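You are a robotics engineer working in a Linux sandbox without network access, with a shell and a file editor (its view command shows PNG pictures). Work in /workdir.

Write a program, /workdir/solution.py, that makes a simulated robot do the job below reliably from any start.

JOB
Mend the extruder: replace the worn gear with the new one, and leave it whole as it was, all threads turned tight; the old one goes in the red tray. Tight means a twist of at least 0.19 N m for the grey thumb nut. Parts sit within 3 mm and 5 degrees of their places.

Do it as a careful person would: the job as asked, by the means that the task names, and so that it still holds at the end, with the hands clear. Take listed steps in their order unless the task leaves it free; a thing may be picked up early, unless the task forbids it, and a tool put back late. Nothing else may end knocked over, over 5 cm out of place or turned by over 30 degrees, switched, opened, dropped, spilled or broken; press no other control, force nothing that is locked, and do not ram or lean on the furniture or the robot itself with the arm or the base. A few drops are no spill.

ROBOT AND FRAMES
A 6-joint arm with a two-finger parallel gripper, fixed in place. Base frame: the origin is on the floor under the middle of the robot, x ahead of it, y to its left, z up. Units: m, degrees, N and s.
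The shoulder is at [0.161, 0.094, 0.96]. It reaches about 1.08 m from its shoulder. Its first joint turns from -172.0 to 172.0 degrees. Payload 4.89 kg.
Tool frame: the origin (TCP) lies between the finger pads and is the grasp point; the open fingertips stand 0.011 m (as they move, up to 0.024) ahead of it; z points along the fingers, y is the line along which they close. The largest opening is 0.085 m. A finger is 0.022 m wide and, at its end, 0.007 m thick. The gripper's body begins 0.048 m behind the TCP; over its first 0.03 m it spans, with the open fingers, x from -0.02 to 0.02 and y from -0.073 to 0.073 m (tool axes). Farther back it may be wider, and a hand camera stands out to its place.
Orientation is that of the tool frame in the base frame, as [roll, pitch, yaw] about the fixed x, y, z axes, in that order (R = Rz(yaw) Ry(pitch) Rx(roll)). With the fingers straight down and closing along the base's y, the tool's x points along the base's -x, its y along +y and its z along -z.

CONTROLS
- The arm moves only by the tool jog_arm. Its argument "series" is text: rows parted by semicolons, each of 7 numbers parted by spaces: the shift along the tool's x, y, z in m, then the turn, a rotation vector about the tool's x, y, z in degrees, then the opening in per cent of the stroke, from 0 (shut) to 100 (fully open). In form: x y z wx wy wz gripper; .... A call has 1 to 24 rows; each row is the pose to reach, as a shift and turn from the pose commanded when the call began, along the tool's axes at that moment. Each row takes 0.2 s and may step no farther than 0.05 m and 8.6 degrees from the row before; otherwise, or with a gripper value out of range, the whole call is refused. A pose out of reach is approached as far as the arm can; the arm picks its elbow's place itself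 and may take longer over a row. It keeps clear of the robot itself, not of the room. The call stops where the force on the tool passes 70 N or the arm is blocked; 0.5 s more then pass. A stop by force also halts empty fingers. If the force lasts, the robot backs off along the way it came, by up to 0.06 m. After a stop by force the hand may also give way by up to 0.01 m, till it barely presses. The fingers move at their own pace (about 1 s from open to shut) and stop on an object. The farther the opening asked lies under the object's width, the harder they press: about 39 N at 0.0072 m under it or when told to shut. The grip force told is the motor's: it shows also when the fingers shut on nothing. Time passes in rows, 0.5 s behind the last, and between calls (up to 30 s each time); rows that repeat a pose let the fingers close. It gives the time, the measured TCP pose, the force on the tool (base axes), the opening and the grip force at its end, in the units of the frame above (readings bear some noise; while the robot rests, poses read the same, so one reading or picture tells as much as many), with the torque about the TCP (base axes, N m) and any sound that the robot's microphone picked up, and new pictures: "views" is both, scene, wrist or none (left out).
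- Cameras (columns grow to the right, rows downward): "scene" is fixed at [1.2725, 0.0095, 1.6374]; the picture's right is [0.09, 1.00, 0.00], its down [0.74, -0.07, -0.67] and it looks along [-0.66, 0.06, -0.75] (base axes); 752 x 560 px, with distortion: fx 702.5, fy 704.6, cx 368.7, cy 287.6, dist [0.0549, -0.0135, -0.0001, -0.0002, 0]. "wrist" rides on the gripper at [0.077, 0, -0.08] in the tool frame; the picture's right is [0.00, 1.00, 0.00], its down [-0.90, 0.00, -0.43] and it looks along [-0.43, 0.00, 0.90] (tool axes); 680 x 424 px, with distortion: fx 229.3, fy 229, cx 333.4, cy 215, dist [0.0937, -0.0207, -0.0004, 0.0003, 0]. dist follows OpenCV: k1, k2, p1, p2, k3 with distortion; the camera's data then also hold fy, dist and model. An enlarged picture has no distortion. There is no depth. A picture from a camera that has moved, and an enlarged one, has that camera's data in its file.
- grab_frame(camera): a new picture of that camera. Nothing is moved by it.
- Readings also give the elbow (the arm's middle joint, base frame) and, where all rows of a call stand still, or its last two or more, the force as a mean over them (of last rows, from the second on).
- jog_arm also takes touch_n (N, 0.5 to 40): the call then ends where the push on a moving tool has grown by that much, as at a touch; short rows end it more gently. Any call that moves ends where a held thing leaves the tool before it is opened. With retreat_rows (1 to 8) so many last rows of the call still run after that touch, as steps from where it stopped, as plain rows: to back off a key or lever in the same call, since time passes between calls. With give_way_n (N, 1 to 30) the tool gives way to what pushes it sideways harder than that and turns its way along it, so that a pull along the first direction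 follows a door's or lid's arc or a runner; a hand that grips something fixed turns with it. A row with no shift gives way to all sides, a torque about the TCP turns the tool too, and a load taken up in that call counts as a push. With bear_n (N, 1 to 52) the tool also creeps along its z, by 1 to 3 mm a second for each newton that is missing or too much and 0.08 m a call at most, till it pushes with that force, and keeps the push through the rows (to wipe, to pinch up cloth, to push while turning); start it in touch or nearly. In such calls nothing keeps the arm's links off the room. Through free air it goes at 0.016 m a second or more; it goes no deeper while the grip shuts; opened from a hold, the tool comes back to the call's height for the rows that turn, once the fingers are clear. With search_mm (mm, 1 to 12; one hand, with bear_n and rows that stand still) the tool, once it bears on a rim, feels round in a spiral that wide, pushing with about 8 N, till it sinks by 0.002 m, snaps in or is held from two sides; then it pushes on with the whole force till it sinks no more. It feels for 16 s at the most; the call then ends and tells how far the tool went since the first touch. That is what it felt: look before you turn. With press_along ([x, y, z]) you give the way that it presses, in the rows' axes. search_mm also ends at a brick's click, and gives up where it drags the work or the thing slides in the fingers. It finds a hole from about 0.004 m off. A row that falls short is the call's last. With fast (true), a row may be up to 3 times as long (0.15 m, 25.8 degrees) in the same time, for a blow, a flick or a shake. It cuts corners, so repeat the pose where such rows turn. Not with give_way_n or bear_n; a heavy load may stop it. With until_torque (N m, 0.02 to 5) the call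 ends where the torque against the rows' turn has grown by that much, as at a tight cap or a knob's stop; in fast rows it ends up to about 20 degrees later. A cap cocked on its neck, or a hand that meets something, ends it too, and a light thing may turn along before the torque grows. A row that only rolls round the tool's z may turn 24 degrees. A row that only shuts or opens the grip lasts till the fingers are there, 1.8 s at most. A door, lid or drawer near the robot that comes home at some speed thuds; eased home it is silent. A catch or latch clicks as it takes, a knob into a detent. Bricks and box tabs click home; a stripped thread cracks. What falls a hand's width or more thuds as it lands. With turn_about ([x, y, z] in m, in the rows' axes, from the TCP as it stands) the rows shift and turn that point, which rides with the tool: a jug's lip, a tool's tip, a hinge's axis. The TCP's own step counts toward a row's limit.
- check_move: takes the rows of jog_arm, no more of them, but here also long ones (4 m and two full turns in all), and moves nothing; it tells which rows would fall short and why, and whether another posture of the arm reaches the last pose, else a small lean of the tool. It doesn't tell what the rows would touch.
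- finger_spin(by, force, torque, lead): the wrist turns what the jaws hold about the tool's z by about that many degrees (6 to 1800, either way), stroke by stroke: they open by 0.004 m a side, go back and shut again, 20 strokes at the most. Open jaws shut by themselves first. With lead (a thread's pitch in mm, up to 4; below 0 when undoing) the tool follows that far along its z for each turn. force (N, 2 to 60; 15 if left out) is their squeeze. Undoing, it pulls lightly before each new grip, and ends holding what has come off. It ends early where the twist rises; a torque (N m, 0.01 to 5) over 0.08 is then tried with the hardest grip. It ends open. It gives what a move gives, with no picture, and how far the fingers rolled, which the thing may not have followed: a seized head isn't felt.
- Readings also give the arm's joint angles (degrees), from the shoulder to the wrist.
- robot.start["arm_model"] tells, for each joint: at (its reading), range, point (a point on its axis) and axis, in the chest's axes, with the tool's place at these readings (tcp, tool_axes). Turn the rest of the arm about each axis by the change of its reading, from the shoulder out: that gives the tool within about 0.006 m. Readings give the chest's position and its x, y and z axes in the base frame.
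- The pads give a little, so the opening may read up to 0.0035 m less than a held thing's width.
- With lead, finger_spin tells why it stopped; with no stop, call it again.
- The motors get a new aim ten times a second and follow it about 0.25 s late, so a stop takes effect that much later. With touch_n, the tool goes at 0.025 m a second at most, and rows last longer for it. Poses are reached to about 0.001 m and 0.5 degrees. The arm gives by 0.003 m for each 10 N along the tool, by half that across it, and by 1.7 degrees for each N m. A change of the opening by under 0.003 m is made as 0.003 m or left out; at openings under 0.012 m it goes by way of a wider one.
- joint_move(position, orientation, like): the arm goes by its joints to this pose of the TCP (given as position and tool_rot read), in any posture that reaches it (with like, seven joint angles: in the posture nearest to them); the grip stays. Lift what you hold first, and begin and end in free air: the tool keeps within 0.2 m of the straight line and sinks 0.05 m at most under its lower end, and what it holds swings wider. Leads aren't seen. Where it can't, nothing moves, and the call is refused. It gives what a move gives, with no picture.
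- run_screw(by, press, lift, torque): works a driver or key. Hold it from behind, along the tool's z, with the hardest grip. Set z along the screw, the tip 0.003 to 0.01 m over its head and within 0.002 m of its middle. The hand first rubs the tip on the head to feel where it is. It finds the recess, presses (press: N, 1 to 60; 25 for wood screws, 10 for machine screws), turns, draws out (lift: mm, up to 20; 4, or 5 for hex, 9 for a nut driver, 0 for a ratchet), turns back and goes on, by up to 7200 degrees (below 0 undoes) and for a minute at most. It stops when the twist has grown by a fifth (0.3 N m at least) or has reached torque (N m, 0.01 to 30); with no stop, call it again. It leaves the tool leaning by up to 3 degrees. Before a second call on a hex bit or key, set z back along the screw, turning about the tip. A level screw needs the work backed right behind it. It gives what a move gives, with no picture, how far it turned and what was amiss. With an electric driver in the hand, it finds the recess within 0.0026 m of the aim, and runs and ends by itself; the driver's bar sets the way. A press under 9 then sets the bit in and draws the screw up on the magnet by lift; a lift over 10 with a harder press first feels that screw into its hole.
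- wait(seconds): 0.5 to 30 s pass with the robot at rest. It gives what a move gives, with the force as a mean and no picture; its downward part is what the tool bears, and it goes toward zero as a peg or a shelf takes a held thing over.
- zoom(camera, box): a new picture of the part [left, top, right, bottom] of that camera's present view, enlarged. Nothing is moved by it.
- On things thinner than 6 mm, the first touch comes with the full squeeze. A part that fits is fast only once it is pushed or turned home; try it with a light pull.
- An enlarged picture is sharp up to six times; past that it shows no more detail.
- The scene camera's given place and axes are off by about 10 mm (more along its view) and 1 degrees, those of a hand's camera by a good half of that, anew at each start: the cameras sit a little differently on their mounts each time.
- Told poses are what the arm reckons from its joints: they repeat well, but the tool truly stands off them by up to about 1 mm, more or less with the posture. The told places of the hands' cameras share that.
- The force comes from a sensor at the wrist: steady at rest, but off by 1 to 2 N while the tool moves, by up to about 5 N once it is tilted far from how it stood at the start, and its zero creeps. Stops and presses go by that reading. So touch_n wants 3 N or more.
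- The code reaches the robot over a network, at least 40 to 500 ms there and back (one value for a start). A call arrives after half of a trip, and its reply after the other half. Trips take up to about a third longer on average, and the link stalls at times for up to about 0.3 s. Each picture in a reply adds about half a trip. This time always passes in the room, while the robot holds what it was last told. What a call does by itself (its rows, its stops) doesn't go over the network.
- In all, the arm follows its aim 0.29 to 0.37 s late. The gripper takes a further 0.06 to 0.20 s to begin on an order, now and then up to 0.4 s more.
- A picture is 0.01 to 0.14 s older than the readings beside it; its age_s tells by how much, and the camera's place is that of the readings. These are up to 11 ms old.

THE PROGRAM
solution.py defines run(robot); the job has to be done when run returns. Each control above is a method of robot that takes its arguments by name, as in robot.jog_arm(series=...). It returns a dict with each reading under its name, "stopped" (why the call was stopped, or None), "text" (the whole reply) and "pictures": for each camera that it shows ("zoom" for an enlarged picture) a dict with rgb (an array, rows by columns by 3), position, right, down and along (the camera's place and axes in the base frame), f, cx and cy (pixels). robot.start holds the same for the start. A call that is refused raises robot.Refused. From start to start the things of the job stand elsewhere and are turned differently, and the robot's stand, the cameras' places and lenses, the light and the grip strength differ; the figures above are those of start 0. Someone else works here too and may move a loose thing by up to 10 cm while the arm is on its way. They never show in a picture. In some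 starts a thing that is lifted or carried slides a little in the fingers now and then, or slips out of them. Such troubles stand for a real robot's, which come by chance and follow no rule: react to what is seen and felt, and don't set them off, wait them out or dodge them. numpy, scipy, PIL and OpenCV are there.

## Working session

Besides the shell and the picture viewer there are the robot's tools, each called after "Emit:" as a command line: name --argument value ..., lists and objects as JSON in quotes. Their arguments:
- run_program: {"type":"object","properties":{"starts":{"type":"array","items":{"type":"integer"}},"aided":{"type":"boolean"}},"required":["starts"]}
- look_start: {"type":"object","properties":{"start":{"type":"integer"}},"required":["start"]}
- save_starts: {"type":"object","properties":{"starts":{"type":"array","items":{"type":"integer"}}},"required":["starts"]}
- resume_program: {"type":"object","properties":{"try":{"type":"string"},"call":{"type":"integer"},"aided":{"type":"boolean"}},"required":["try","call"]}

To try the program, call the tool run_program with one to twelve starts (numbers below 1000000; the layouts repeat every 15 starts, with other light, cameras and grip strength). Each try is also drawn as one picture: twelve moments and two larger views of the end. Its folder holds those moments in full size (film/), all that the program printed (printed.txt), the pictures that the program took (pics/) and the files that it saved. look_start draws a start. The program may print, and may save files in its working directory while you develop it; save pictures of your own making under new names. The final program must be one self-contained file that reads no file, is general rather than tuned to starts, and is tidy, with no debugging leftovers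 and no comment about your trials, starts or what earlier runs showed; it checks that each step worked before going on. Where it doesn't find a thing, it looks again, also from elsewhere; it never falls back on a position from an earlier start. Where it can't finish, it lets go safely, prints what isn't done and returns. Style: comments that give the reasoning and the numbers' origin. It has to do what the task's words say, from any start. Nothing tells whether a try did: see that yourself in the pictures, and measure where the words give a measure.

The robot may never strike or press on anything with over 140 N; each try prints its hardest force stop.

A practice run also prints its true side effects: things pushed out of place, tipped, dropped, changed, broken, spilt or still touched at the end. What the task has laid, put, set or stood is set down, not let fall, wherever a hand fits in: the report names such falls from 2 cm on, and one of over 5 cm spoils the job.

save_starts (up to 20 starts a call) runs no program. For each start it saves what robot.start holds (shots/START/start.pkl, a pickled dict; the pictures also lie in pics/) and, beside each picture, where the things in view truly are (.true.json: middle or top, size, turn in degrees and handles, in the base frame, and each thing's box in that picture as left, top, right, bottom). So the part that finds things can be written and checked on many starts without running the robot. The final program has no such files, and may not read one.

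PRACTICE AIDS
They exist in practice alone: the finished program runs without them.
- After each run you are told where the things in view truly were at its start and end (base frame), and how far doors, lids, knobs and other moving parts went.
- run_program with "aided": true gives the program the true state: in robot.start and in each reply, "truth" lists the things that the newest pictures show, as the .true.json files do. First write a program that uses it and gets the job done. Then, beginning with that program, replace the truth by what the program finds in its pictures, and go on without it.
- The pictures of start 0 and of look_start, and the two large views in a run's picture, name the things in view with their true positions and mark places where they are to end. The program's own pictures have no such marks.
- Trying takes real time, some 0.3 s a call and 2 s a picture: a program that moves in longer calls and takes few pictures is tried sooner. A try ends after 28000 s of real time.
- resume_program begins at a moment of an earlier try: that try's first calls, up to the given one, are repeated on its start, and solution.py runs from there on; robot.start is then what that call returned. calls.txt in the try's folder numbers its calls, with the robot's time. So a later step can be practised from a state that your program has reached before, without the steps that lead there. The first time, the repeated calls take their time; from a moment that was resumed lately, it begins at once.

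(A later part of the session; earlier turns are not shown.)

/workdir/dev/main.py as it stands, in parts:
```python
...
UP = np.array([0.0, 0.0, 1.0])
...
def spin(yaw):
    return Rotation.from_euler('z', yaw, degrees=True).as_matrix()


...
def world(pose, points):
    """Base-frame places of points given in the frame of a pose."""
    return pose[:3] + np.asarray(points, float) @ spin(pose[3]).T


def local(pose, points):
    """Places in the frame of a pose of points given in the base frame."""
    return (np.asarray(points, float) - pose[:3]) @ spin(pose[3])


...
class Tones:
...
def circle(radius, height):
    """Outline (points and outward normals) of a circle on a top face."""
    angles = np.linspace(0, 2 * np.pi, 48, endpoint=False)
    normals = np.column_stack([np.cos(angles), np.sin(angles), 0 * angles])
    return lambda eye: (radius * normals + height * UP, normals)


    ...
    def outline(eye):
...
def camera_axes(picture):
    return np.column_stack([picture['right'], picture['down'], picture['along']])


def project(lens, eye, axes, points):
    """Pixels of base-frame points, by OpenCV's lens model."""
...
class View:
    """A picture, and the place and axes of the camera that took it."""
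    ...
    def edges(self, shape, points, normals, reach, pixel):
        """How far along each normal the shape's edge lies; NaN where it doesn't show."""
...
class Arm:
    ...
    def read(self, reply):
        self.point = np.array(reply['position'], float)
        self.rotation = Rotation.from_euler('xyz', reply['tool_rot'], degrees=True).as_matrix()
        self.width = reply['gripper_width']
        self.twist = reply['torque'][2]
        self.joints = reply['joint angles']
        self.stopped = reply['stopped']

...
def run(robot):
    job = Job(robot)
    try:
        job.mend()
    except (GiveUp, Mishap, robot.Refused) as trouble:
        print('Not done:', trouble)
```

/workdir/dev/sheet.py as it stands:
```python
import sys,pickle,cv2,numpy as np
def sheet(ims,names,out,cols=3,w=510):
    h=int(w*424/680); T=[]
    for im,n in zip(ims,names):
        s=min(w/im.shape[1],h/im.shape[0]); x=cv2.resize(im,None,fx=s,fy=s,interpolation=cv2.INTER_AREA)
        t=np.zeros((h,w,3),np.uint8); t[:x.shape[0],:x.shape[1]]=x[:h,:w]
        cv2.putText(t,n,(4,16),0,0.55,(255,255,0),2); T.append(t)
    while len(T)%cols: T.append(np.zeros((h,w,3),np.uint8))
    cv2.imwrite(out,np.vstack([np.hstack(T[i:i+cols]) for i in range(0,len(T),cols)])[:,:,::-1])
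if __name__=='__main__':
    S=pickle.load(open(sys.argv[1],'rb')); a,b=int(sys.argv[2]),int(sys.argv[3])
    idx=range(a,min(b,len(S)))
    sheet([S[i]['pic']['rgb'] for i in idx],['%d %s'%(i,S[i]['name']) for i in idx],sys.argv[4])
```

View /workdir/runs/011_start0/film.png

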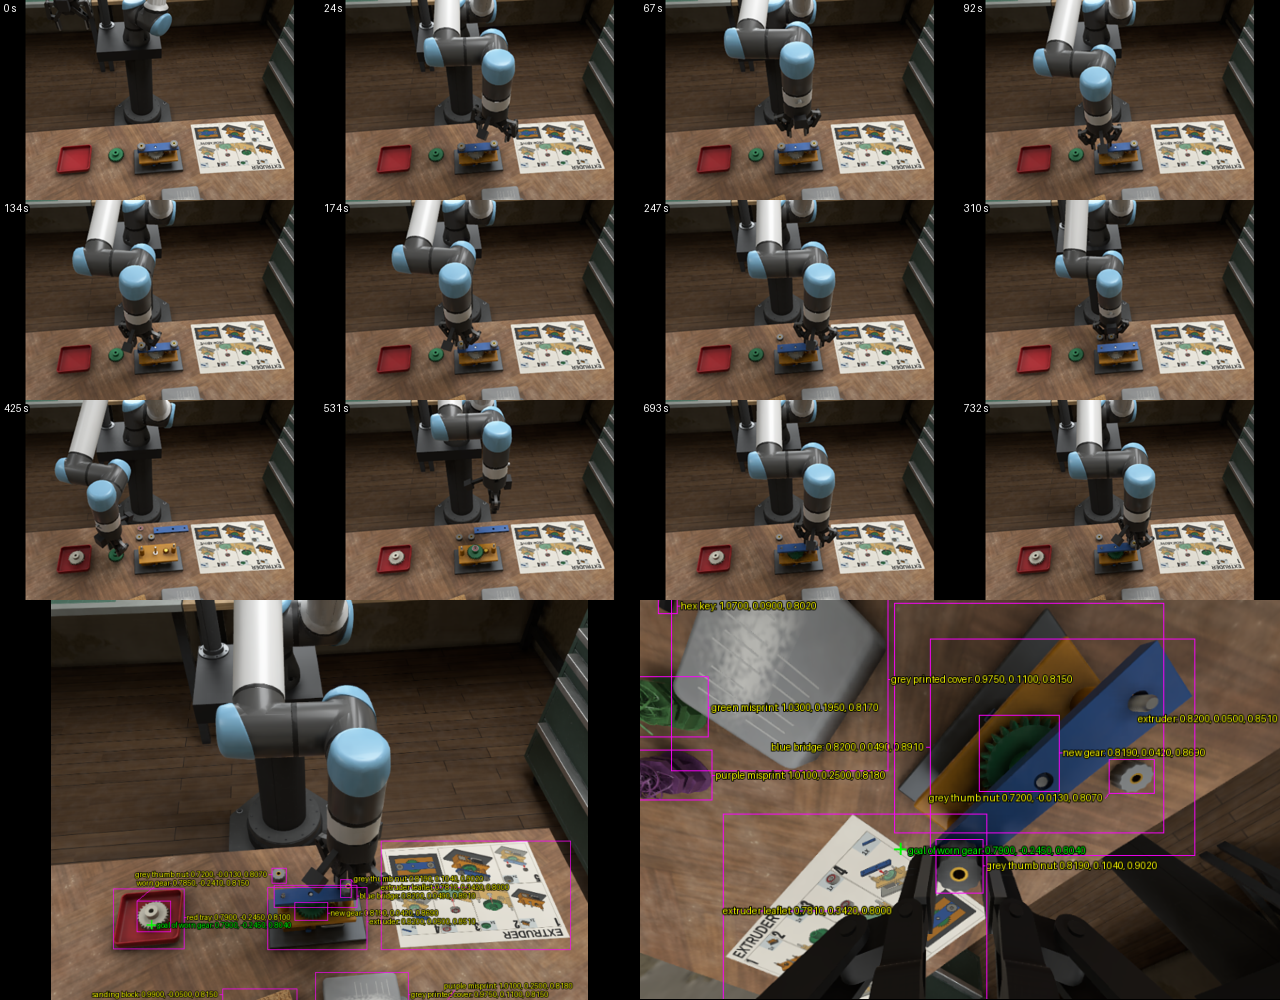

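```bash
cd /workdir; grep -v "commanded pose is now" runs/011_start0/printed.txt | cut -c1-170 | awk 'NR>260' | head -75 | grep -v "search\|< close_look\|< sight\|< locate"; cat > dev/ov.py <<'E'
"""overlay of traces:  python3 dev/ov.py run pic# pic# ... """
import sys,pickle,json,glob
sys.path.insert(0,'dev')
from main import *
import main
from sheet import sheet
def load(run,n):
    f=[x for x in sorted(glob.glob(f'runs/{run}/pics/{n:03d}_*.png'))][-1]
    p=json.load(open(f[:-4]+'.json')); p['rgb']=cv2.imread(f)[:,:,::-1].copy(); return p
def view(run,n,log=None):
    log=log or pickle.load(open(f'runs/{run}/log.pkl','rb')); e=[e for e in log['vision'] if e['call']==n]
    return (View(load(run,n),e[0]['eye'],e[0]['axes']) if e else View(load(run,n))),e
if __name__=='__main__':
    ims=[];names=[];run=None
    for a in sys.argv[1:]:
        if 'start' in a: run=a; log=pickle.load(open(f'runs/{run}/log.pkl','rb')); continue
        v,es=view(run,int(a),log); im=v.picture['rgb'].copy()
        for e in es:
            if e['fn']!='trace': continue
            sh=getattr(main,e['shape']); pose=e['out'] if e['out'] is not None else e['args'][0]
            pts,n=sh.outline(local(pose,v.eye))
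            for u in project(v.picture,v.eye,v.axes,world(pose,pts)): cv2.circle(im,tuple(int(round(x)) for x in u),1,(255,0,255) if e['out'] is None else (0,255,255),-1)
        ims.append(im); names.append(run[-7:]+' #'+a)
    sheet(ims,names,'pics/a.png',cols=3 if len(ims)>4 else 2,w=510 if len(ims)>4 else 680)
E
python3 dev/ov.py 011_start0 39 43 266 269 277 276; cat > dev/settle.py <<'E'
import pickle,sys,numpy as np
log=pickle.load(open(f'runs/{sys.argv[1]}/log.pkl','rb'))
for c in log['calls'][int(sys.argv[2]):int(sys.argv[3])]:
    r=c['reply']; s=c['args'].get('series','')
    print(c['n'],c['name'],len(s.split(';')),np.round(np.array(s.split(';')[-1].split(),float)*[1e3,1e3,1e3,1,1,1,1],2) if s else '',r.get('position'),r.get('tool_rot'),r.get('wrist_force'),r.get('clock'))
E
python3 dev/settle.py 011_start0 44 55;  python3 dev/settle.py 011_start0 100 111
```

```text
   > set_down [0.6918 0.1139 0.8001 -89.9086]  [#279 t=508]
    < feel 0.8334 3 -> False p=[0.6922 0.1138 0.8339] tw=0.01 w=0.0281 j6=-92 
    < feel 0.8194 3 -> True p=[0.6919 0.1137 0.8279] tw=0.02 w=0.0281 j6=-92 stopped in row 5: the force on the tool changed by
    > let_go   [#283 t=517]
bridge: it has slid in the fingers
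  > recover bridge  [#285 t=521]
  > pick_from_bench bridge  [#287 t=524]
   > locate bridge BRIDGE [0.6919 0.1138 0.8001 90.1000]  [#287 t=524]
    < trace BRIDGE [0.6914 0.1160 0.8001 -90.0000] 0.0095 -> [0.6920 0.1149 0.8001 -90.9376] q=(67, 15.4, -0.11) pic#289
   > close_look bridge [0.6920 0.1149 0.8001 89.0624] 0.0080  [#291 t=532]
    < trace BRIDGE [0.6920 0.1149 0.8001 89.0624] 0.0080 -> [0.6921 0.1141 0.8001 90.0941] q=(72, 24.0, -0.0) pic#292
   > close_on bridge [0.6921 0.1141 0.8001 90.0941] 90.0941 0.0000  [#292 t=532]
    < settle [0.6921 0.1141 0.8359] 90.0941 0.0000 -> None miss=[0.0518 -0.2730 1.9676]
    < feel 0.8249 4 -> False p=[0.6921 0.1139 0.8248] tw=0.01 w=0.0420 j6=-92 
  > fit bridge  [#297 t=541]
   > sight_extruder -89.9086 0.0000  [#297 t=541]
    < trace DECK [0.8198 0.0499 0.8001 -89.9086] 0.0040 -> [0.8198 0.0499 0.8001 -89.9385] q=(47, 16.8, 0.0) pic#300
   > close_look bridge [0.8695 0.0489 0.9352 -89.7003] 0.0040  [#300 t=548]
    < trace BRIDGE [0.8695 0.0489 0.9352 -89.7003] 0.0040 -> [0.8693 0.0489 0.9352 -89.6418] q=(62, 24.0, -0.0) pic#301
   < settle [0.8200 0.0501 0.9320] -89.9970 0.0000 -> None miss=[-0.0715 0.0399 0.4000]
   < feel 0.9090 5 -> True p=[0.8198 0.0508 0.9170] tw=0.00 w=0.0281 j6=84 stopped in row 10: the force on the tool changed b
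   < settle [0.8200 0.0501 0.9320] -89.9970 0.0000 -> None miss=[-0.0715 0.1399 2.4000]
   < feel 0.9090 5 -> True p=[0.8204 0.0505 0.9124] tw=-0.02 w=0.0281 j6=84 stopped in row 13: the force on the tool changed b
   > let_go   [#310 t=563]
 > transfer second thumb nut fit  [#312 t=566]
  > pick_from_bench second thumb nut  [#312 t=566]
   > locate second thumb nut NUT [0.7237 0.0336 0.8001 0.2263]  [#312 t=566]
    < trace NUT [0.7228 0.0343 0.8001 0.0000] 0.0023 -> [0.7228 0.0343 0.8001 0.0000] q=(48, 24.0, -0.07) pic#314
   > close_look second thumb nut [0.7228 0.0343 0.8001 0.0000] 0.0080  [#316 t=573]
    < trace NUT [0.7234 0.0336 0.8001 0.0000] 0.0023 -> [0.7232 0.0337 0.8001 0.0000] q=(48, 24.0, -0.03) pic#317
   > close_on second thumb nut [0.7232 0.0337 0.8001 0.0000] 0.0615 0.0000  [#317 t=573]
    < settle [0.7232 0.0337 0.8421] 0.0615 0.0000 -> None miss=[-0.2042 -0.1072 0.2947]
    < feel 0.8261 4 -> False p=[0.7231 0.0340 0.8264] tw=0.01 w=0.0392 j6=-9 
  > fit second thumb nut  [#325 t=585]
   > sight_extruder 0.0615 0.0000  [#325 t=585]
    < trace DECK [0.8198 0.0499 0.8001 -89.9385] 0.0040 -> [0.8196 0.0499 0.8001 -90.0183] q=(35, 9.5, 0.0) pic#327
   > close_look second thumb nut [0.8302 0.0501 0.9342 0.1386] 0.0040  [#327 t=587]
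    < trace NUT [0.8303 0.0502 0.9342 0.0000] 0.0023 -> [0.8305 0.0502 0.9342 0.0000] q=(48, 24.0, -0.01) pic#328
   < settle [0.8192 0.1038 0.9334] 0.0615 0.0000 -> None miss=[0.0898 0.1793 0.1000]
   < feel 0.9184 5 -> True p=[0.8192 0.1039 0.9279] tw=0.03 w=0.0260 j6=-2 stopped in row 5: the force on the tool changed by
   > screw_on second thumb nut  [#331 t=592]
    < roll -167.4000 0 -> -167.4000 p=[0.8202 0.1041 0.9273] tw=0.04 w=0.0260 j6=165 
    < roll 330.5000 -> 330.5000 p=[0.8190 0.1043 0.9260] tw=0.00 w=0.0396 j6=-165 
    < roll -330.3000 0.0010 -> -330.3000 p=[0.8191 0.1038 0.9251] tw=0.04 w=0.0260 j6=165 
    > on_thread   [#336 t=607]
    < on_thread  -> True
    < roll 330.0000 -> 330.0000 p=[0.8191 0.1038 0.9251] tw=0.01 w=0.0396 j6=-165 
    < roll -330.1000 0.0010 -> -330.1000 p=[0.8193 0.1041 0.9245] tw=0.01 w=0.0260 j6=165 
    < roll 329.9000 -> 329.9000 p=[0.8193 0.1040 0.9244] tw=0.00 w=0.0396 j6=-165 
    < roll -329.7000 0.0010 -> -329.7000 p=[0.8193 0.1039 0.9235] tw=0.02 w=0.0260 j6=165 
    < roll 329.5000 -> 329.5000 p=[0.8194 0.1037 0.9234] tw=0.00 w=0.0396 j6=-165 
    < roll -329.8000 0.0010 -> -329.8000 p=[0.8192 0.1041 0.9227] tw=0.02 w=0.0260 j6=165 
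    > tighten second thumb nut  [#349 t=643]
     < roll 330.0000 -> 330.0000 p=[0.8192 0.1040 0.9224] tw=0.01 w=0.0396 j6=-165 
     < roll -329.9000 0.0010 -> -144.0000 p=[0.8200 0.1040 0.9222] tw=0.03 w=0.0260 j6=-21 
     < roll -186.0000 0.0010 -> -144.0000 p=[0.8196 0.1038 0.9219] tw=0.02 w=0.0260 j6=123 
     < roll -41.9000 0.0010 -> -41.9000 p=[0.8195 0.1039 0.9217] tw=0.01 w=0.0260 j6=165 
     < roll 330.0000 -> 330.0000 p=[0.8194 0.1041 0.9211] tw=0.00 w=0.0396 j6=-165 
     < roll -330.1000 0.0010 -> -144.0000 p=[0.8198 0.1043 0.9208] tw=0.03 w=0.0260 j6=-21 
     < roll -186.0000 0.0010 -> -144.0000 p=[0.8196 0.1038 0.9208] tw=0.02 w=0.0260 j6=123 
     < roll -42.2000 0.0010 -> -42.2000 p=[0.8195 0.1039 0.9207] tw=0.04 w=0.0260 j6=165 
     < roll 330.1000 -> 330.1000 p=[0.8194 0.1038 0.9206] tw=0.00 w=0.0396 j6=-165 
     < roll -330.0000 0.0010 -> -8.8615 p=[0.8196 0.1040 0.9208] tw=-0.10 w=0.0260 j6=-156 stopped in row 3: the torque grew by the amount as
45 jog_arm 1 [ 0.    0.   20.    0.    0.    0.   46.47] [0.8195, -0.004, 0.9396] [179.9, -0.1, 180.0] [-0.2, 0.2, 0.2] 71.5
46 zoom 1  None None None None
47 jog_arm 1 [-4.000e-02 -1.700e-01  2.960e+00  0.000e+00  0.000e+00  0.000e+00
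  4.647e+01] [0.8196, -0.0038, 0.937] [179.9, 0.0, 180.0] [0.0, -0.1, 0.4] 73.1
48 jog_arm 1 [-0.    0.   -2.    0.    0.    0.   46.47] [0.8196, -0.0038, 0.9389] [179.9, 0.0, 180.0] [-0.5, 0.4, 0.1] 74.2
49 jog_arm 1 [-0.08 -0.3   2.    0.    0.    0.   46.47] [0.8194, -0.0048, 0.9367] [179.9, 0.0, 180.0] [-0.2, 0.0, 0.4] 75.3
50 jog_arm 1 [-0.2   0.3  -2.    0.    0.    0.   46.47] [0.8195, -0.0037, 0.9389] [179.9, 0.0, 180.0] [0.2, -0.1, 0.0] 76.5
51 jog_arm 1 [-0.14 -0.36  2.    0.    0.    0.   46.47] [0.8202, -0.0045, 0.9372] [179.9, 0.0, 180.0] [0.2, 0.0, 0.5] 77.6
52 jog_arm 1 [ 0.28  0.12 -2.    0.    0.    0.   46.47] [0.8201, -0.0045, 0.9394] [179.9, 0.0, 180.0] [0.3, 0.2, 0.5] 78.8
53 jog_arm 1 [ 0.22  0.12  2.    0.    0.    0.   46.47] [0.8192, -0.0043, 0.9373] [179.9, 0.0, 180.0] [0.5, 0.0, 0.3] 79.9
54 jog_arm 5 [ 0.    0.   16.    0.    0.    0.   46.47] [0.8193, -0.0042, 0.921] [179.9, 0.0, 180.0] [-0.2, -0.1, 0.6] 81.9
55 jog_arm 2 [0. 0. 0. 0. 0. 0. 0.] [0.8193, -0.0042, 0.9211] [179.9, 0.0, 180.0] [-0.1, 0.7, 0.8] 83.8
101 jog_arm 1 [ 0.    0.   20.    0.    0.    0.   46.47] [0.8198, 0.1035, 0.9399] [180.0, 0.0, -179.9] [-0.4, -0.3, 0.7] 196.1
102 zoom 1  None None None None
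103 jog_arm 1 [-2.000e-02 -4.000e-02  2.960e+00  0.000e+00  0.000e+00  0.000e+00
  4.647e+01] [0.8198, 0.1035, 0.9371] [180.0, 0.1, -179.9] [-0.1, 0.1, 1.0] 197.7
104 jog_arm 1 [-0.   -0.   -2.    0.    0.    0.   46.47] [0.8194, 0.1034, 0.9395] [180.0, 0.1, -179.9] [0.6, 0.1, 0.5] 198.9
105 jog_arm 1 [-0.29  0.28  2.    0.    0.    0.   46.47] [0.8198, 0.1047, 0.9371] [180.0, 0.1, -179.9] [0.0, 0.0, 0.5] 200.0
106 jog_arm 1 [-0.05 -0.5  -2.    0.    0.    0.   46.47] [0.8197, 0.1035, 0.9395] [180.0, 0.1, -179.9] [-0.6, 0.0, 0.2] 201.2
107 jog_arm 1 [-0.11  0.22  2.    0.    0.    0.   46.47] [0.8195, 0.1036, 0.9373] [180.0, 0.1, -179.9] [-0.2, -0.4, 0.3] 202.3
108 jog_arm 1 [-0.23  0.16 -2.    0.    0.    0.   46.47] [0.8206, 0.1045, 0.9393] [180.0, 0.0, -179.9] [-0.2, 0.0, 0.3] 203.5
109 jog_arm 1 [ 0.43 -0.38  2.    0.    0.    0.   46.47] [0.8199, 0.1029, 0.9372] [180.0, 0.1, -179.9] [0.1, 0.4, 0.6] 204.6
110 jog_arm 5 [ 0.    0.   16.    0.    0.    0.   46.47] [0.8197, 0.1036, 0.9212] [180.0, 0.0, -179.9] [-0.1, -0.2, 0.5] 206.5
111 jog_arm 2 [0. 0. 0. 0. 0. 0. 0.] [0.8197, 0.104, 0.9215] [179.9, 0.1, -179.9] [-0.2, 2.2, 0.9] 208.5Traceback (most recent call last):
  File "/workdir/dev/ov.py", line 17, in <module>
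    v,es=view(run,int(a),log); im=v.picture['rgb'].copy()
         ~~~~^^^^^^^^^^^^^^^^
  File "/workdir/dev/ov.py", line 12, in view
    return (View(load(run,n),e[0]['eye'],e[0]['axes']) if e else View(load(run,n))),e
                 ~~~~^^^^^^^
  File "/workdir/dev/ov.py", line 8, in load
    f=[x for x in sorted(glob.glob(f'runs/{run}/pics/{n:03d}_*.png'))][-1]
      ~~~~~~~~~~~~~~~~~~~~~~~~~~~~~~~~~~~~~~~~~~~~~~~~~~~~~~~~~~~~~~~~^^^^
IndexError: list index out of range
```

View /workdir/pics/a.png

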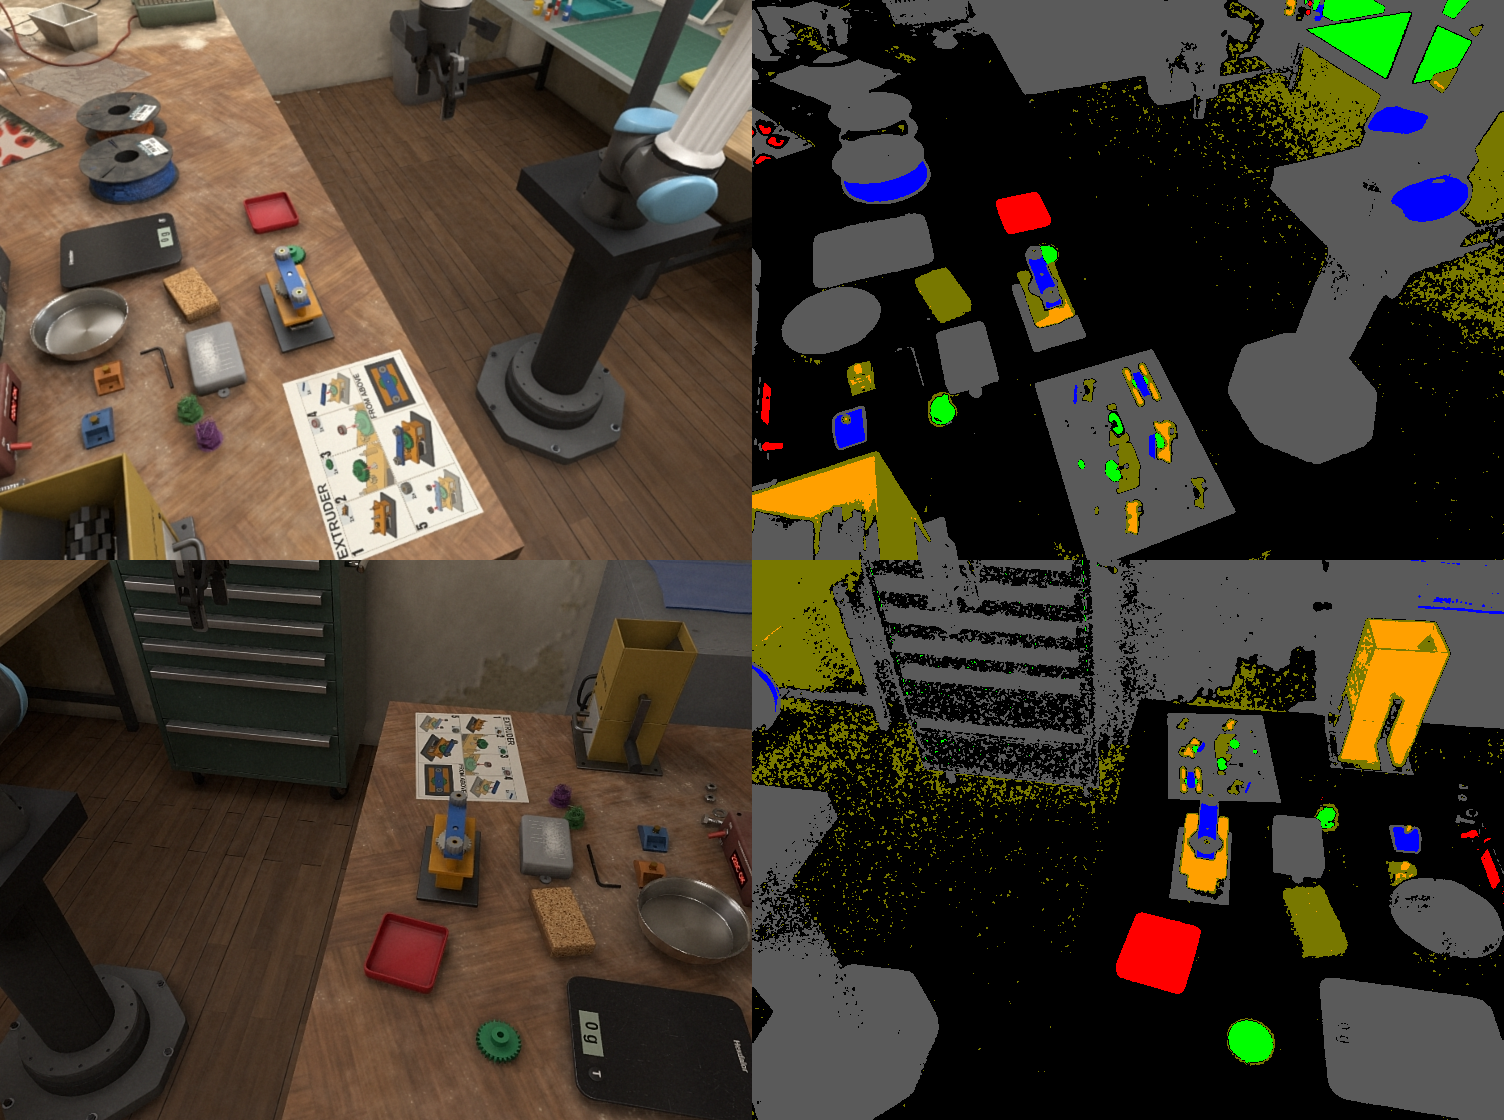

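```bash
cd /workdir; ls runs/011_start0/pics | grep png | tr '\n' ' '; head -45 runs/011_start0/calls.txt | tail -12
```

```text
000_scene.png 000_wrist.png 002_zoom.png 005_zoom.png 008_zoom.png 013_zoom.png 017_zoom.png 019_zoom.png 023_zoom.png 028_zoom.png 032_zoom.png 042_zoom.png 044_wrist.png 046_wrist.png 048_zoom.png 051_zoom.png 053_zoom.png 056_zoom.png 122_wrist.png 124_zoom.png 128_zoom.png 187_wrist.png 189_zoom.png 213_wrist.png 215_zoom.png 236_zoom.png 251_zoom.png 259_zoom.png 262_zoom.png 272_zoom.png 273_zoom.png 289_zoom.png 292_zoom.png 299_zoom.png 300_zoom.png 308_zoom.png 311_zoom.png 319_zoom.png 320_zoom.png 322_wrist.png 332_zoom.png 336_zoom.png 344_zoom.png 345_zoom.png 359_zoom.png 362_zoom.png 372_zoom.png 373_zoom.png 34 60.9 s zoom
35 61.4 s grab_frame
36 63.4 s jog_arm
37 63.7 s grab_frame
38 65.2 s jog_arm
39 65.5 s zoom
40 66.8 s jog_arm
41 67.1 s zoom
42 68.5 s jog_arm
43 68.8 s zoom
44 70.3 s jog_arm
45 71.5 s jog_arm
```

```bash
cd /workdir; python3 - <<'E'
s=open('dev/ov.py').read()
s=s.replace("""    f=[x for x in sorted(glob.glob(f'runs/{run}/pics/{n:03d}_*.png'))][-1]
""","""    calls=[c['n'] for c in pickle.load(open(f'runs/{run}/log.pkl','rb'))['calls'] if c['name'] in('zoom','grab_frame')]
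    fs=sorted(glob.glob(f'runs/{run}/pics/*.png'),key=lambda x:int(x.split('/')[-1].split('_')[0]))[2:]
    f=fs[calls.index(n)]
""")
open('dev/ov.py','w').write(s)
E
python3 dev/ov.py 011_start0 39 43 266 269 277 276
```

```text
(no output)
```

View /workdir/pics/a.png

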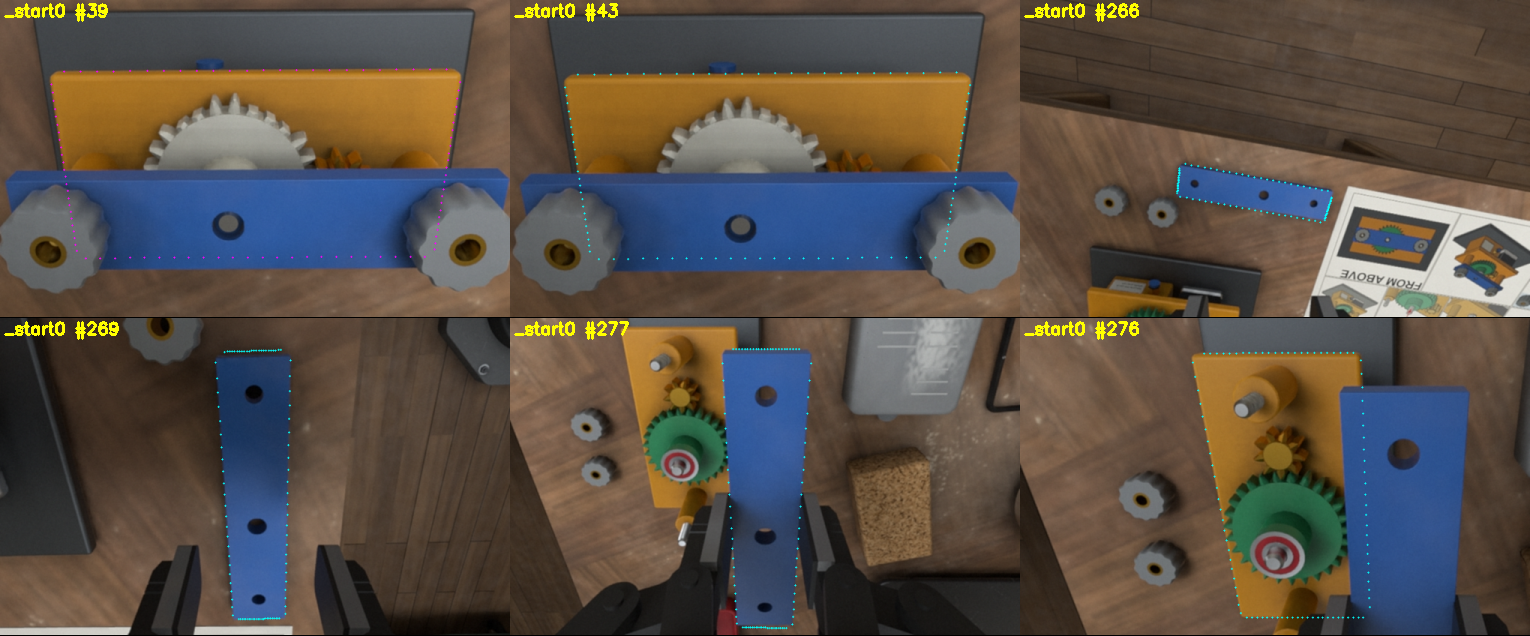

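```bash
cd /workdir; cat > dev/gaps.py <<'E'
import sys
sys.path.insert(0,'dev')
from ov import *
np.set_printoptions(precision=1,suppress=True,linewidth=250,nanstr='.')
def gaps(run,n,pose=None,reach=0.004):
    v,es=view(run,n); e=[e for e in es if e['fn']=='trace'][-1]; sh=getattr(main,e['shape']); pose=e['args'][0] if pose is None else np.array(pose)
    pts,nn=sh.outline(local(pose,v.eye)); px=np.linalg.norm(v.eye-pose[:3]-sh.face*UP)/v.picture['f']
    print(run,n,'px',round(px*1000,2),'eye',local(pose,v.eye)*1000); print(v.edges(sh,world(pose,pts),nn@spin(pose[3]).T,reach,px).reshape(4,-1)*1000)
if __name__=='__main__':
    gaps('011_start0',39); gaps('011_start0',266,[0.6917,0.1138,0.8,90]); gaps('011_start0',269,[0.6917,0.1138,0.8,90]); gaps('011_start0',277)
    log=pickle.load(open('runs/011_start0/log.pkl','rb'))
    for c in log['calls']:
        if 164<c['n']<180 or 262<c['n']<303:
            for t in c['reply'].get('truth',[]):
                if 'bridge' in t['name']: print(c['n'],t['centre'],t['yaw'],t['tilt'])
E
python3 dev/gaps.py
```

```text
011_start0 39 px 0.26 eye [  2.1 -72.3 237.2]
[[0.2 0.2 0.2 0.3 0.2 0.2 0.2 0.2 0.2 0.2 0.2   .   .   .   .   .   .   .   .   .   .   .   .   .]
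 [0.2 0.3 0.2 0.2 0.3 0.3 0.2 0.2 0.2 0.2 0.2   .   .   .   .   .   .   .   .   .   .   .   .   .]
 [  .   .   .   .   .   .   .   .   .   .   .   .   .   .   .   .   .   .   .   .   .   .   .   .]
 [0.2 0.2 0.2 0.2 0.3 0.3 0.3 0.2 0.2 0.2 0.2 0.3 0.2 0.2   . 0.2 0.2 0.2 0.2 0.2 0.1 0.2 0.2 0.2]]
011_start0 266 px 0.67 eye [-16.6  81.2 266.9]
[[-0.9 -0.9 -1.  -0.9 -0.9 -0.9 -0.9 -0.9 -0.9 -0.9 -0.9 -0.9 -0.9 -0.9 -0.8 -0.9 -0.9 -0.9 -0.9 -0.9 -0.9 -0.9 -0.9 -0.9]
 [ 0.7  0.7  0.7  0.7  0.7  0.7  0.7  0.7  0.7  0.7  0.7  0.7  0.7  0.7  0.6  0.6  0.6  0.6  0.6  0.6  0.6  0.6  0.6  0.6]
 [-0.8 -0.8 -0.8 -0.8 -0.9 -0.8 -0.9 -0.9 -0.9 -0.9 -0.9 -0.9 -0.9 -0.9 -0.9 -0.9 -0.9 -0.9 -0.9 -1.  -1.  -1.  -1.  -1. ]
 [-1.1 -1.2 -1.1 -1.1 -1.2 -1.2 -1.1 -1.1 -1.2 -1.1 -1.1 -1.2 -1.2 -1.2 -1.1 -1.1 -1.1 -1.1 -1.1 -1.1 -1.  -0.9 -1.1 -1. ]]
011_start0 269 px 0.35 eye [-84.   -0.7 143.9]
[[-2.  -1.9 -1.9 -1.8 -1.9 -1.8 -1.8 -1.8 -1.8 -1.8 -1.8 -1.8 -1.9 -1.9 -1.8 -1.9 -1.9 -1.9 -1.9 -1.9 -1.9 -1.8 -1.8 -1.8]
 [-0.2 -0.2 -0.3 -0.2 -0.1 -0.2 -0.1  0.  -0.3 -0.2 -0.3 -0.4 -0.3 -0.3 -0.3 -0.3 -0.2 -0.2 -0.2 -0.3 -0.3 -0.3 -0.3 -0.3]
 [-0.  -0.1 -0.1 -0.2 -0.2 -0.2 -0.1 -0.3 -0.3 -0.4 -0.2 -0.4 -0.2 -0.3 -0.3 -0.3 -0.3 -0.3 -0.3 -0.3 -0.4 -0.3 -0.3 -0.4]
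 [ 0.1  0.2  0.1  0.2  0.1  0.2  0.1  0.1  0.1  0.1  0.1  0.1  0.1  0.2  0.2  0.2  0.2  0.2  0.2  0.2  0.2  0.3  0.3  0.3]]
011_start0 277 px 0.32 eye [-82.6  -2.  102.4]
[[-0.3 -0.3 -0.3 -0.4 -0.4 -0.3 -0.4 -0.3 -0.4 -0.3 -0.3 -0.4 -0.3 -0.4 -0.4 -0.4 -0.3 -0.3 -0.3 -0.3 -0.4 -0.5 -0.5 -0.5]
 [-1.7 -1.6 -1.6 -1.6 -1.6 -1.6 -1.6 -1.6 -1.6 -1.6 -1.6 -1.6 -1.6 -1.6 -1.6 -1.6 -1.7 -1.7 -1.7 -1.7 -1.7 -1.7 -1.7 -1.7]
 [-0.2 -0.2 -0.2 -0.2 -0.2 -0.2 -0.2 -0.2 -0.2 -0.2 -0.3  1.2  2.5  3.8    . -0.3 -0.3 -0.3 -0.3 -0.3 -0.4 -0.3 -0.3 -0.3]
 [ 0.   0.1  0.1  0.1  0.2  0.1  0.1  0.2 -0.   0.   0.1  1.   2.   2.7  3.8 -0.2 -0.   0.   0.1 -0.   0.1  0.1  0.   0.1]]
165 [0.82, 0.05, 0.892] -90.0 0
166 [0.82, 0.05, 0.892] -90.0 0
167 [0.82, 0.05, 0.912] -90.0 0
168 [0.819, 0.05, 0.94] -90.0 0
169 [0.702, 0.109, 0.938] 76.0 0
170 [0.692, 0.114, 0.939] 90.0 0
171 [0.692, 0.114, 0.834] 90.0 0
172 [0.692, 0.114, 0.812] 90.0 0
173 [0.692, 0.113, 0.804] 90.0 0
174 [0.692, 0.113, 0.804] 90.0 0
175 [0.692, 0.113, 0.804] 90.0 0
176 [0.692, 0.113, 0.804] 90.0 0
177 [0.692, 0.113, 0.804] 90.0 0
178 [0.692, 0.113, 0.804] 90.0 0
179 [0.692, 0.113, 0.804] 90.0 0
263 [0.692, 0.113, 0.804] 90.0 0
264 [0.692, 0.113, 0.804] 90.0 0
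265 [0.692, 0.113, 0.804] 90.0 0
266 [0.692, 0.113, 0.804] 90.0 0
267 [0.692, 0.113, 0.804] 90.0 0
268 [0.692, 0.113, 0.804] 90.0 0
269 [0.692, 0.113, 0.804] 90.0 0
270 [0.692, 0.113, 0.804] 90.0 0
271 [0.692, 0.113, 0.804] 90.0 0
272 [0.692, 0.113, 0.804] 90.0 0
273 [0.692, 0.113, 0.939] 90.0 0
274 [0.857, 0.052, 0.938] -76.0 0
275 [0.87, 0.048, 0.938] -90.0 0
276 [0.87, 0.048, 0.938] -90.0 0
277 [0.87, 0.048, 0.938] -90.0 0
278 [0.781, 0.05, 0.999] 0.0 0
279 [0.782, 0.05, 0.999] 0.0 0
280 [0.692, 0.115, 0.939] 90.0 0
281 [0.692, 0.115, 0.832] 90.0 0
282 [0.692, 0.115, 0.81] 90.0 0
283 [0.692, 0.115, 0.804] 90.0 0
284 [0.692, 0.115, 0.804] 90.0 0
285 [0.692, 0.115, 0.804] 90.0 0
286 [0.692, 0.115, 0.804] 90.0 0
287 [0.692, 0.115, 0.804] 90.0 0
288 [0.692, 0.115, 0.804] 90.0 0
289 [0.692, 0.115, 0.804] 90.0 0
290 [0.692, 0.115, 0.804] 90.0 0
291 [0.692, 0.115, 0.804] 90.0 0
292 [0.692, 0.115, 0.804] 90.0 0
293 [0.692, 0.115, 0.804] 90.0 0
294 [0.692, 0.115, 0.804] 90.0 0
295 [0.692, 0.115, 0.804] 90.0 0
296 [0.693, 0.115, 0.804] 90.0 0
297 [0.692, 0.115, 0.939] 90.0 0
298 [0.857, 0.053, 0.939] -76.0 0
299 [0.87, 0.048, 0.939] -90.0 0
300 [0.87, 0.048, 0.939] -90.0 0
301 [0.87, 0.048, 0.939] -90.0 0
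302 [0.82, 0.048, 0.939] -90.0 0
```

```bash
cd /workdir; cat > dev/cal.py <<'E'
import sys
sys.path.insert(0,'dev')
from ov import *
np.set_printoptions(precision=2,suppress=True,linewidth=250)
def obs(run):
    log=pickle.load(open(f'runs/{run}/log.pkl','rb')); calls={c['n']:c for c in log['calls']}; O=[]
    for e in log['vision']:
        if e['fn']!='trace' or e['out'] is None or e['shape'] not in('NUT','BEARING','NEW_GEAR'): continue
        n=e['call']; k=n
        while 'position' not in calls[k]['reply']: k-=1
        r=calls[k]['reply']; pic=load(run,n); h={'NUT':.014,'BEARING':.007,'NEW_GEAR':.022}[e['shape']]
        name={'NUT':'nut','BEARING':'bearing','NEW_GEAR':'new gear'}[e['shape']]
        T=[t['centre'] for t in calls[n]['reply'].get('truth',[]) if name in t['name']]
        if not T: continue
        t=min(T,key=lambda c:np.linalg.norm(np.array(c[:2])-e['out'][:2]))
        O.append(dict(n=n,tcp=np.array(r['position']),axes=camera_axes(pic),pos=np.array(pic['position']),ray=(e['out'][:3]+h*UP-e['eye'])@e['axes'],true=np.array(t)+h/2*UP,held=r['grasp_force']>5 and r['gripper_width']>0.01,shape=e['shape']))
    return O
if __name__=='__main__':
  for run in sys.argv[1:]:
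    O=[o for o in obs(run) if not o['held']]
    M=np.array([0,-0.0351,-0.1054]); M=np.mean([(o['pos']-o['tcp'])@o['axes'] for o in O],0)
    for label,sel,usef,src in (('cal',lambda o:o['n']<30,0,'tcp'),('cal cam',lambda o:o['n']<30,0,'cam'),('cal+f',lambda o:o['n']<30,1,'tcp'),('all',lambda o:True,0,'tcp'),('all cam',lambda o:True,0,'cam'),('all+f',lambda o:True,1,'tcp')):
        oo=[o for o in O if sel(o)]
        def res(x):
            out=[]
            for o in oo:
                eye=(o['tcp']+o['axes']@M if src=='tcp' else o['pos'])+o['axes']@x[:3]/1000; r=o['ray']*[1+x[8]/100*usef,1+x[8]/100*usef,1]
                r=o['axes']@Rotation.from_rotvec(x[3:6],degrees=True).apply(r); p=eye+r*(o['true'][2]-eye[2])/r[2]
                out+=list((p[:2]-o['true'][:2])*1000-x[6:8])
            return np.r_[out,x[8]*1e-3]
        f=least_squares(res,np.zeros(9)); sd=np.sqrt(np.diag(np.linalg.inv(f.jac.T@f.jac)))*0.2
        print(run,label,len(oo),f.x,'rms %.2f'%f.fun.std(),'sd',sd[:6],sd[8] if usef else '')
        if label=='cal': print(f.fun[:-1].reshape(-1,2).T)
E
python3 dev/cal.py 011_start0 011_start1 011_start4
```

```text
011_start0 cal 15 [-2.12 -6.08  0.21  0.51 -0.26  0.18 -0.09 -0.27  0.  ] rms 0.17 sd [0.23 0.25 0.11 0.09 0.08 0.04] 
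[[ 0.32  0.36 -0.07  0.04 -0.03  0.08 -0.18 -0.1  -0.25  0.19 -0.13  0.   -0.05 -0.21  0.03]
 [ 0.18 -0.05 -0.05 -0.25 -0.21 -0.04 -0.11 -0.17  0.06 -0.06 -0.12  0.23  0.46  0.12  0.01]]
011_start0 cal cam 15 [-1.79 -6.83  0.2   0.22 -0.35  0.22 -0.25  0.26  0.  ] rms 0.09 sd [0.23 0.25 0.11 0.09 0.08 0.04] 
011_start0 cal+f 15 [-2.29 -6.03  1.7   0.54 -0.19  0.19 -0.1  -0.25  1.11] rms 0.15 sd [0.24 0.25 0.67 0.09 0.08 0.04] 0.49525983836207116
011_start0 all 23 [-1.91 -6.83  0.2   0.2  -0.35  0.23 -0.2  -0.17  0.  ] rms 0.28 sd [0.16 0.15 0.11 0.05 0.05 0.04] 
011_start0 all cam 23 [-1.87 -6.95  0.22  0.17 -0.31  0.22 -0.28  0.25  0.  ] rms 0.20 sd [0.16 0.15 0.11 0.05 0.05 0.04] 
011_start0 all+f 23 [-1.91 -6.83  0.19  0.2  -0.35  0.23 -0.2  -0.17 -0.  ] rms 0.28 sd [0.16 0.16 0.57 0.05 0.05 0.04] 0.414753766255695
011_start1 cal 15 [ 1.46  0.05 -4.49  0.63  0.28  0.27 -0.07 -0.24  0.  ] rms 0.11 sd [0.23 0.24 0.11 0.09 0.08 0.04] 
[[ 0.08  0.09 -0.09 -0.14  0.03 -0.02  0.18  0.05  0.01  0.08 -0.03  0.   -0.04 -0.17 -0.01]
 [-0.1  -0.08 -0.04  0.06  0.03  0.07  0.2   0.01  0.15 -0.17 -0.17  0.04  0.22 -0.03 -0.18]]
011_start1 cal cam 15 [ 1.45  0.21 -4.39  0.66  0.24  0.23  0.29 -0.39  0.  ] rms 0.13 sd [0.23 0.24 0.11 0.09 0.08 0.04] 
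011_start1 cal+f 15 [ 1.41  0.06 -4.06  0.64  0.3   0.27 -0.07 -0.23  0.31] rms 0.10 sd [0.24 0.24 0.67 0.09 0.08 0.04] 0.49050022352192724
011_start1 all 21 [ 1.57 -0.45 -4.44  0.44  0.22  0.31 -0.05 -0.15  0.  ] rms 0.22 sd [0.16 0.14 0.11 0.05 0.05 0.04] 
011_start1 all cam 21 [ 1.56 -0.25 -4.37  0.48  0.2   0.26  0.27 -0.35  0.  ] rms 0.21 sd [0.16 0.14 0.11 0.05 0.05 0.04] 
011_start1 all+f 21 [ 1.58 -0.45 -4.49  0.44  0.21  0.31 -0.05 -0.16 -0.03] rms 0.22 sd [0.16 0.14 0.53 0.05 0.05 0.04] 0.3737458459524545
011_start4 cal 16 [ -0.48   2.66 -10.69  -0.23  -0.04   0.15   0.    -0.02   0.  ] rms 0.18 sd [0.23 0.24 0.11 0.08 0.07 0.04] 
[[-0.01 -0.02 -0.07 -0.09  0.17  0.12  0.1   0.11 -0.38 -0.25 -0.19 -0.01  0.35 -0.19  0.14  0.19]
 [-0.18 -0.18 -0.11  0.07 -0.01  0.1  -0.11 -0.2   0.04  0.08 -0.09  0.13  0.54 -0.24  0.2  -0.04]]
011_start4 cal cam 16 [ -0.45   2.48 -10.77  -0.29  -0.     0.16   0.01   0.2    0.  ] rms 0.18 sd [0.23 0.24 0.11 0.08 0.07 0.04] 
011_start4 cal+f 16 [-0.57  2.66 -9.8  -0.23 -0.    0.15  0.   -0.    0.66] rms 0.17 sd [0.24 0.24 0.62 0.08 0.08 0.04] 0.4556837523914789
011_start4 all 31 [ -0.72   2.8  -10.67  -0.15   0.05   0.15   0.07  -0.06   0.  ] rms 0.21 sd [0.13 0.12 0.11 0.04 0.04 0.04] 
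011_start4 all cam 31 [ -0.53   2.65 -10.75  -0.2    0.02   0.15   0.08   0.17   0.  ] rms 0.23 sd [0.13 0.12 0.11 0.04 0.04 0.04] 
011_start4 all+f 31 [-0.74  2.69 -9.98 -0.19  0.06  0.15  0.06 -0.04  0.51] rms 0.21 sd [0.14 0.15 0.5  0.05 0.04 0.04] 0.3642913368826312
```

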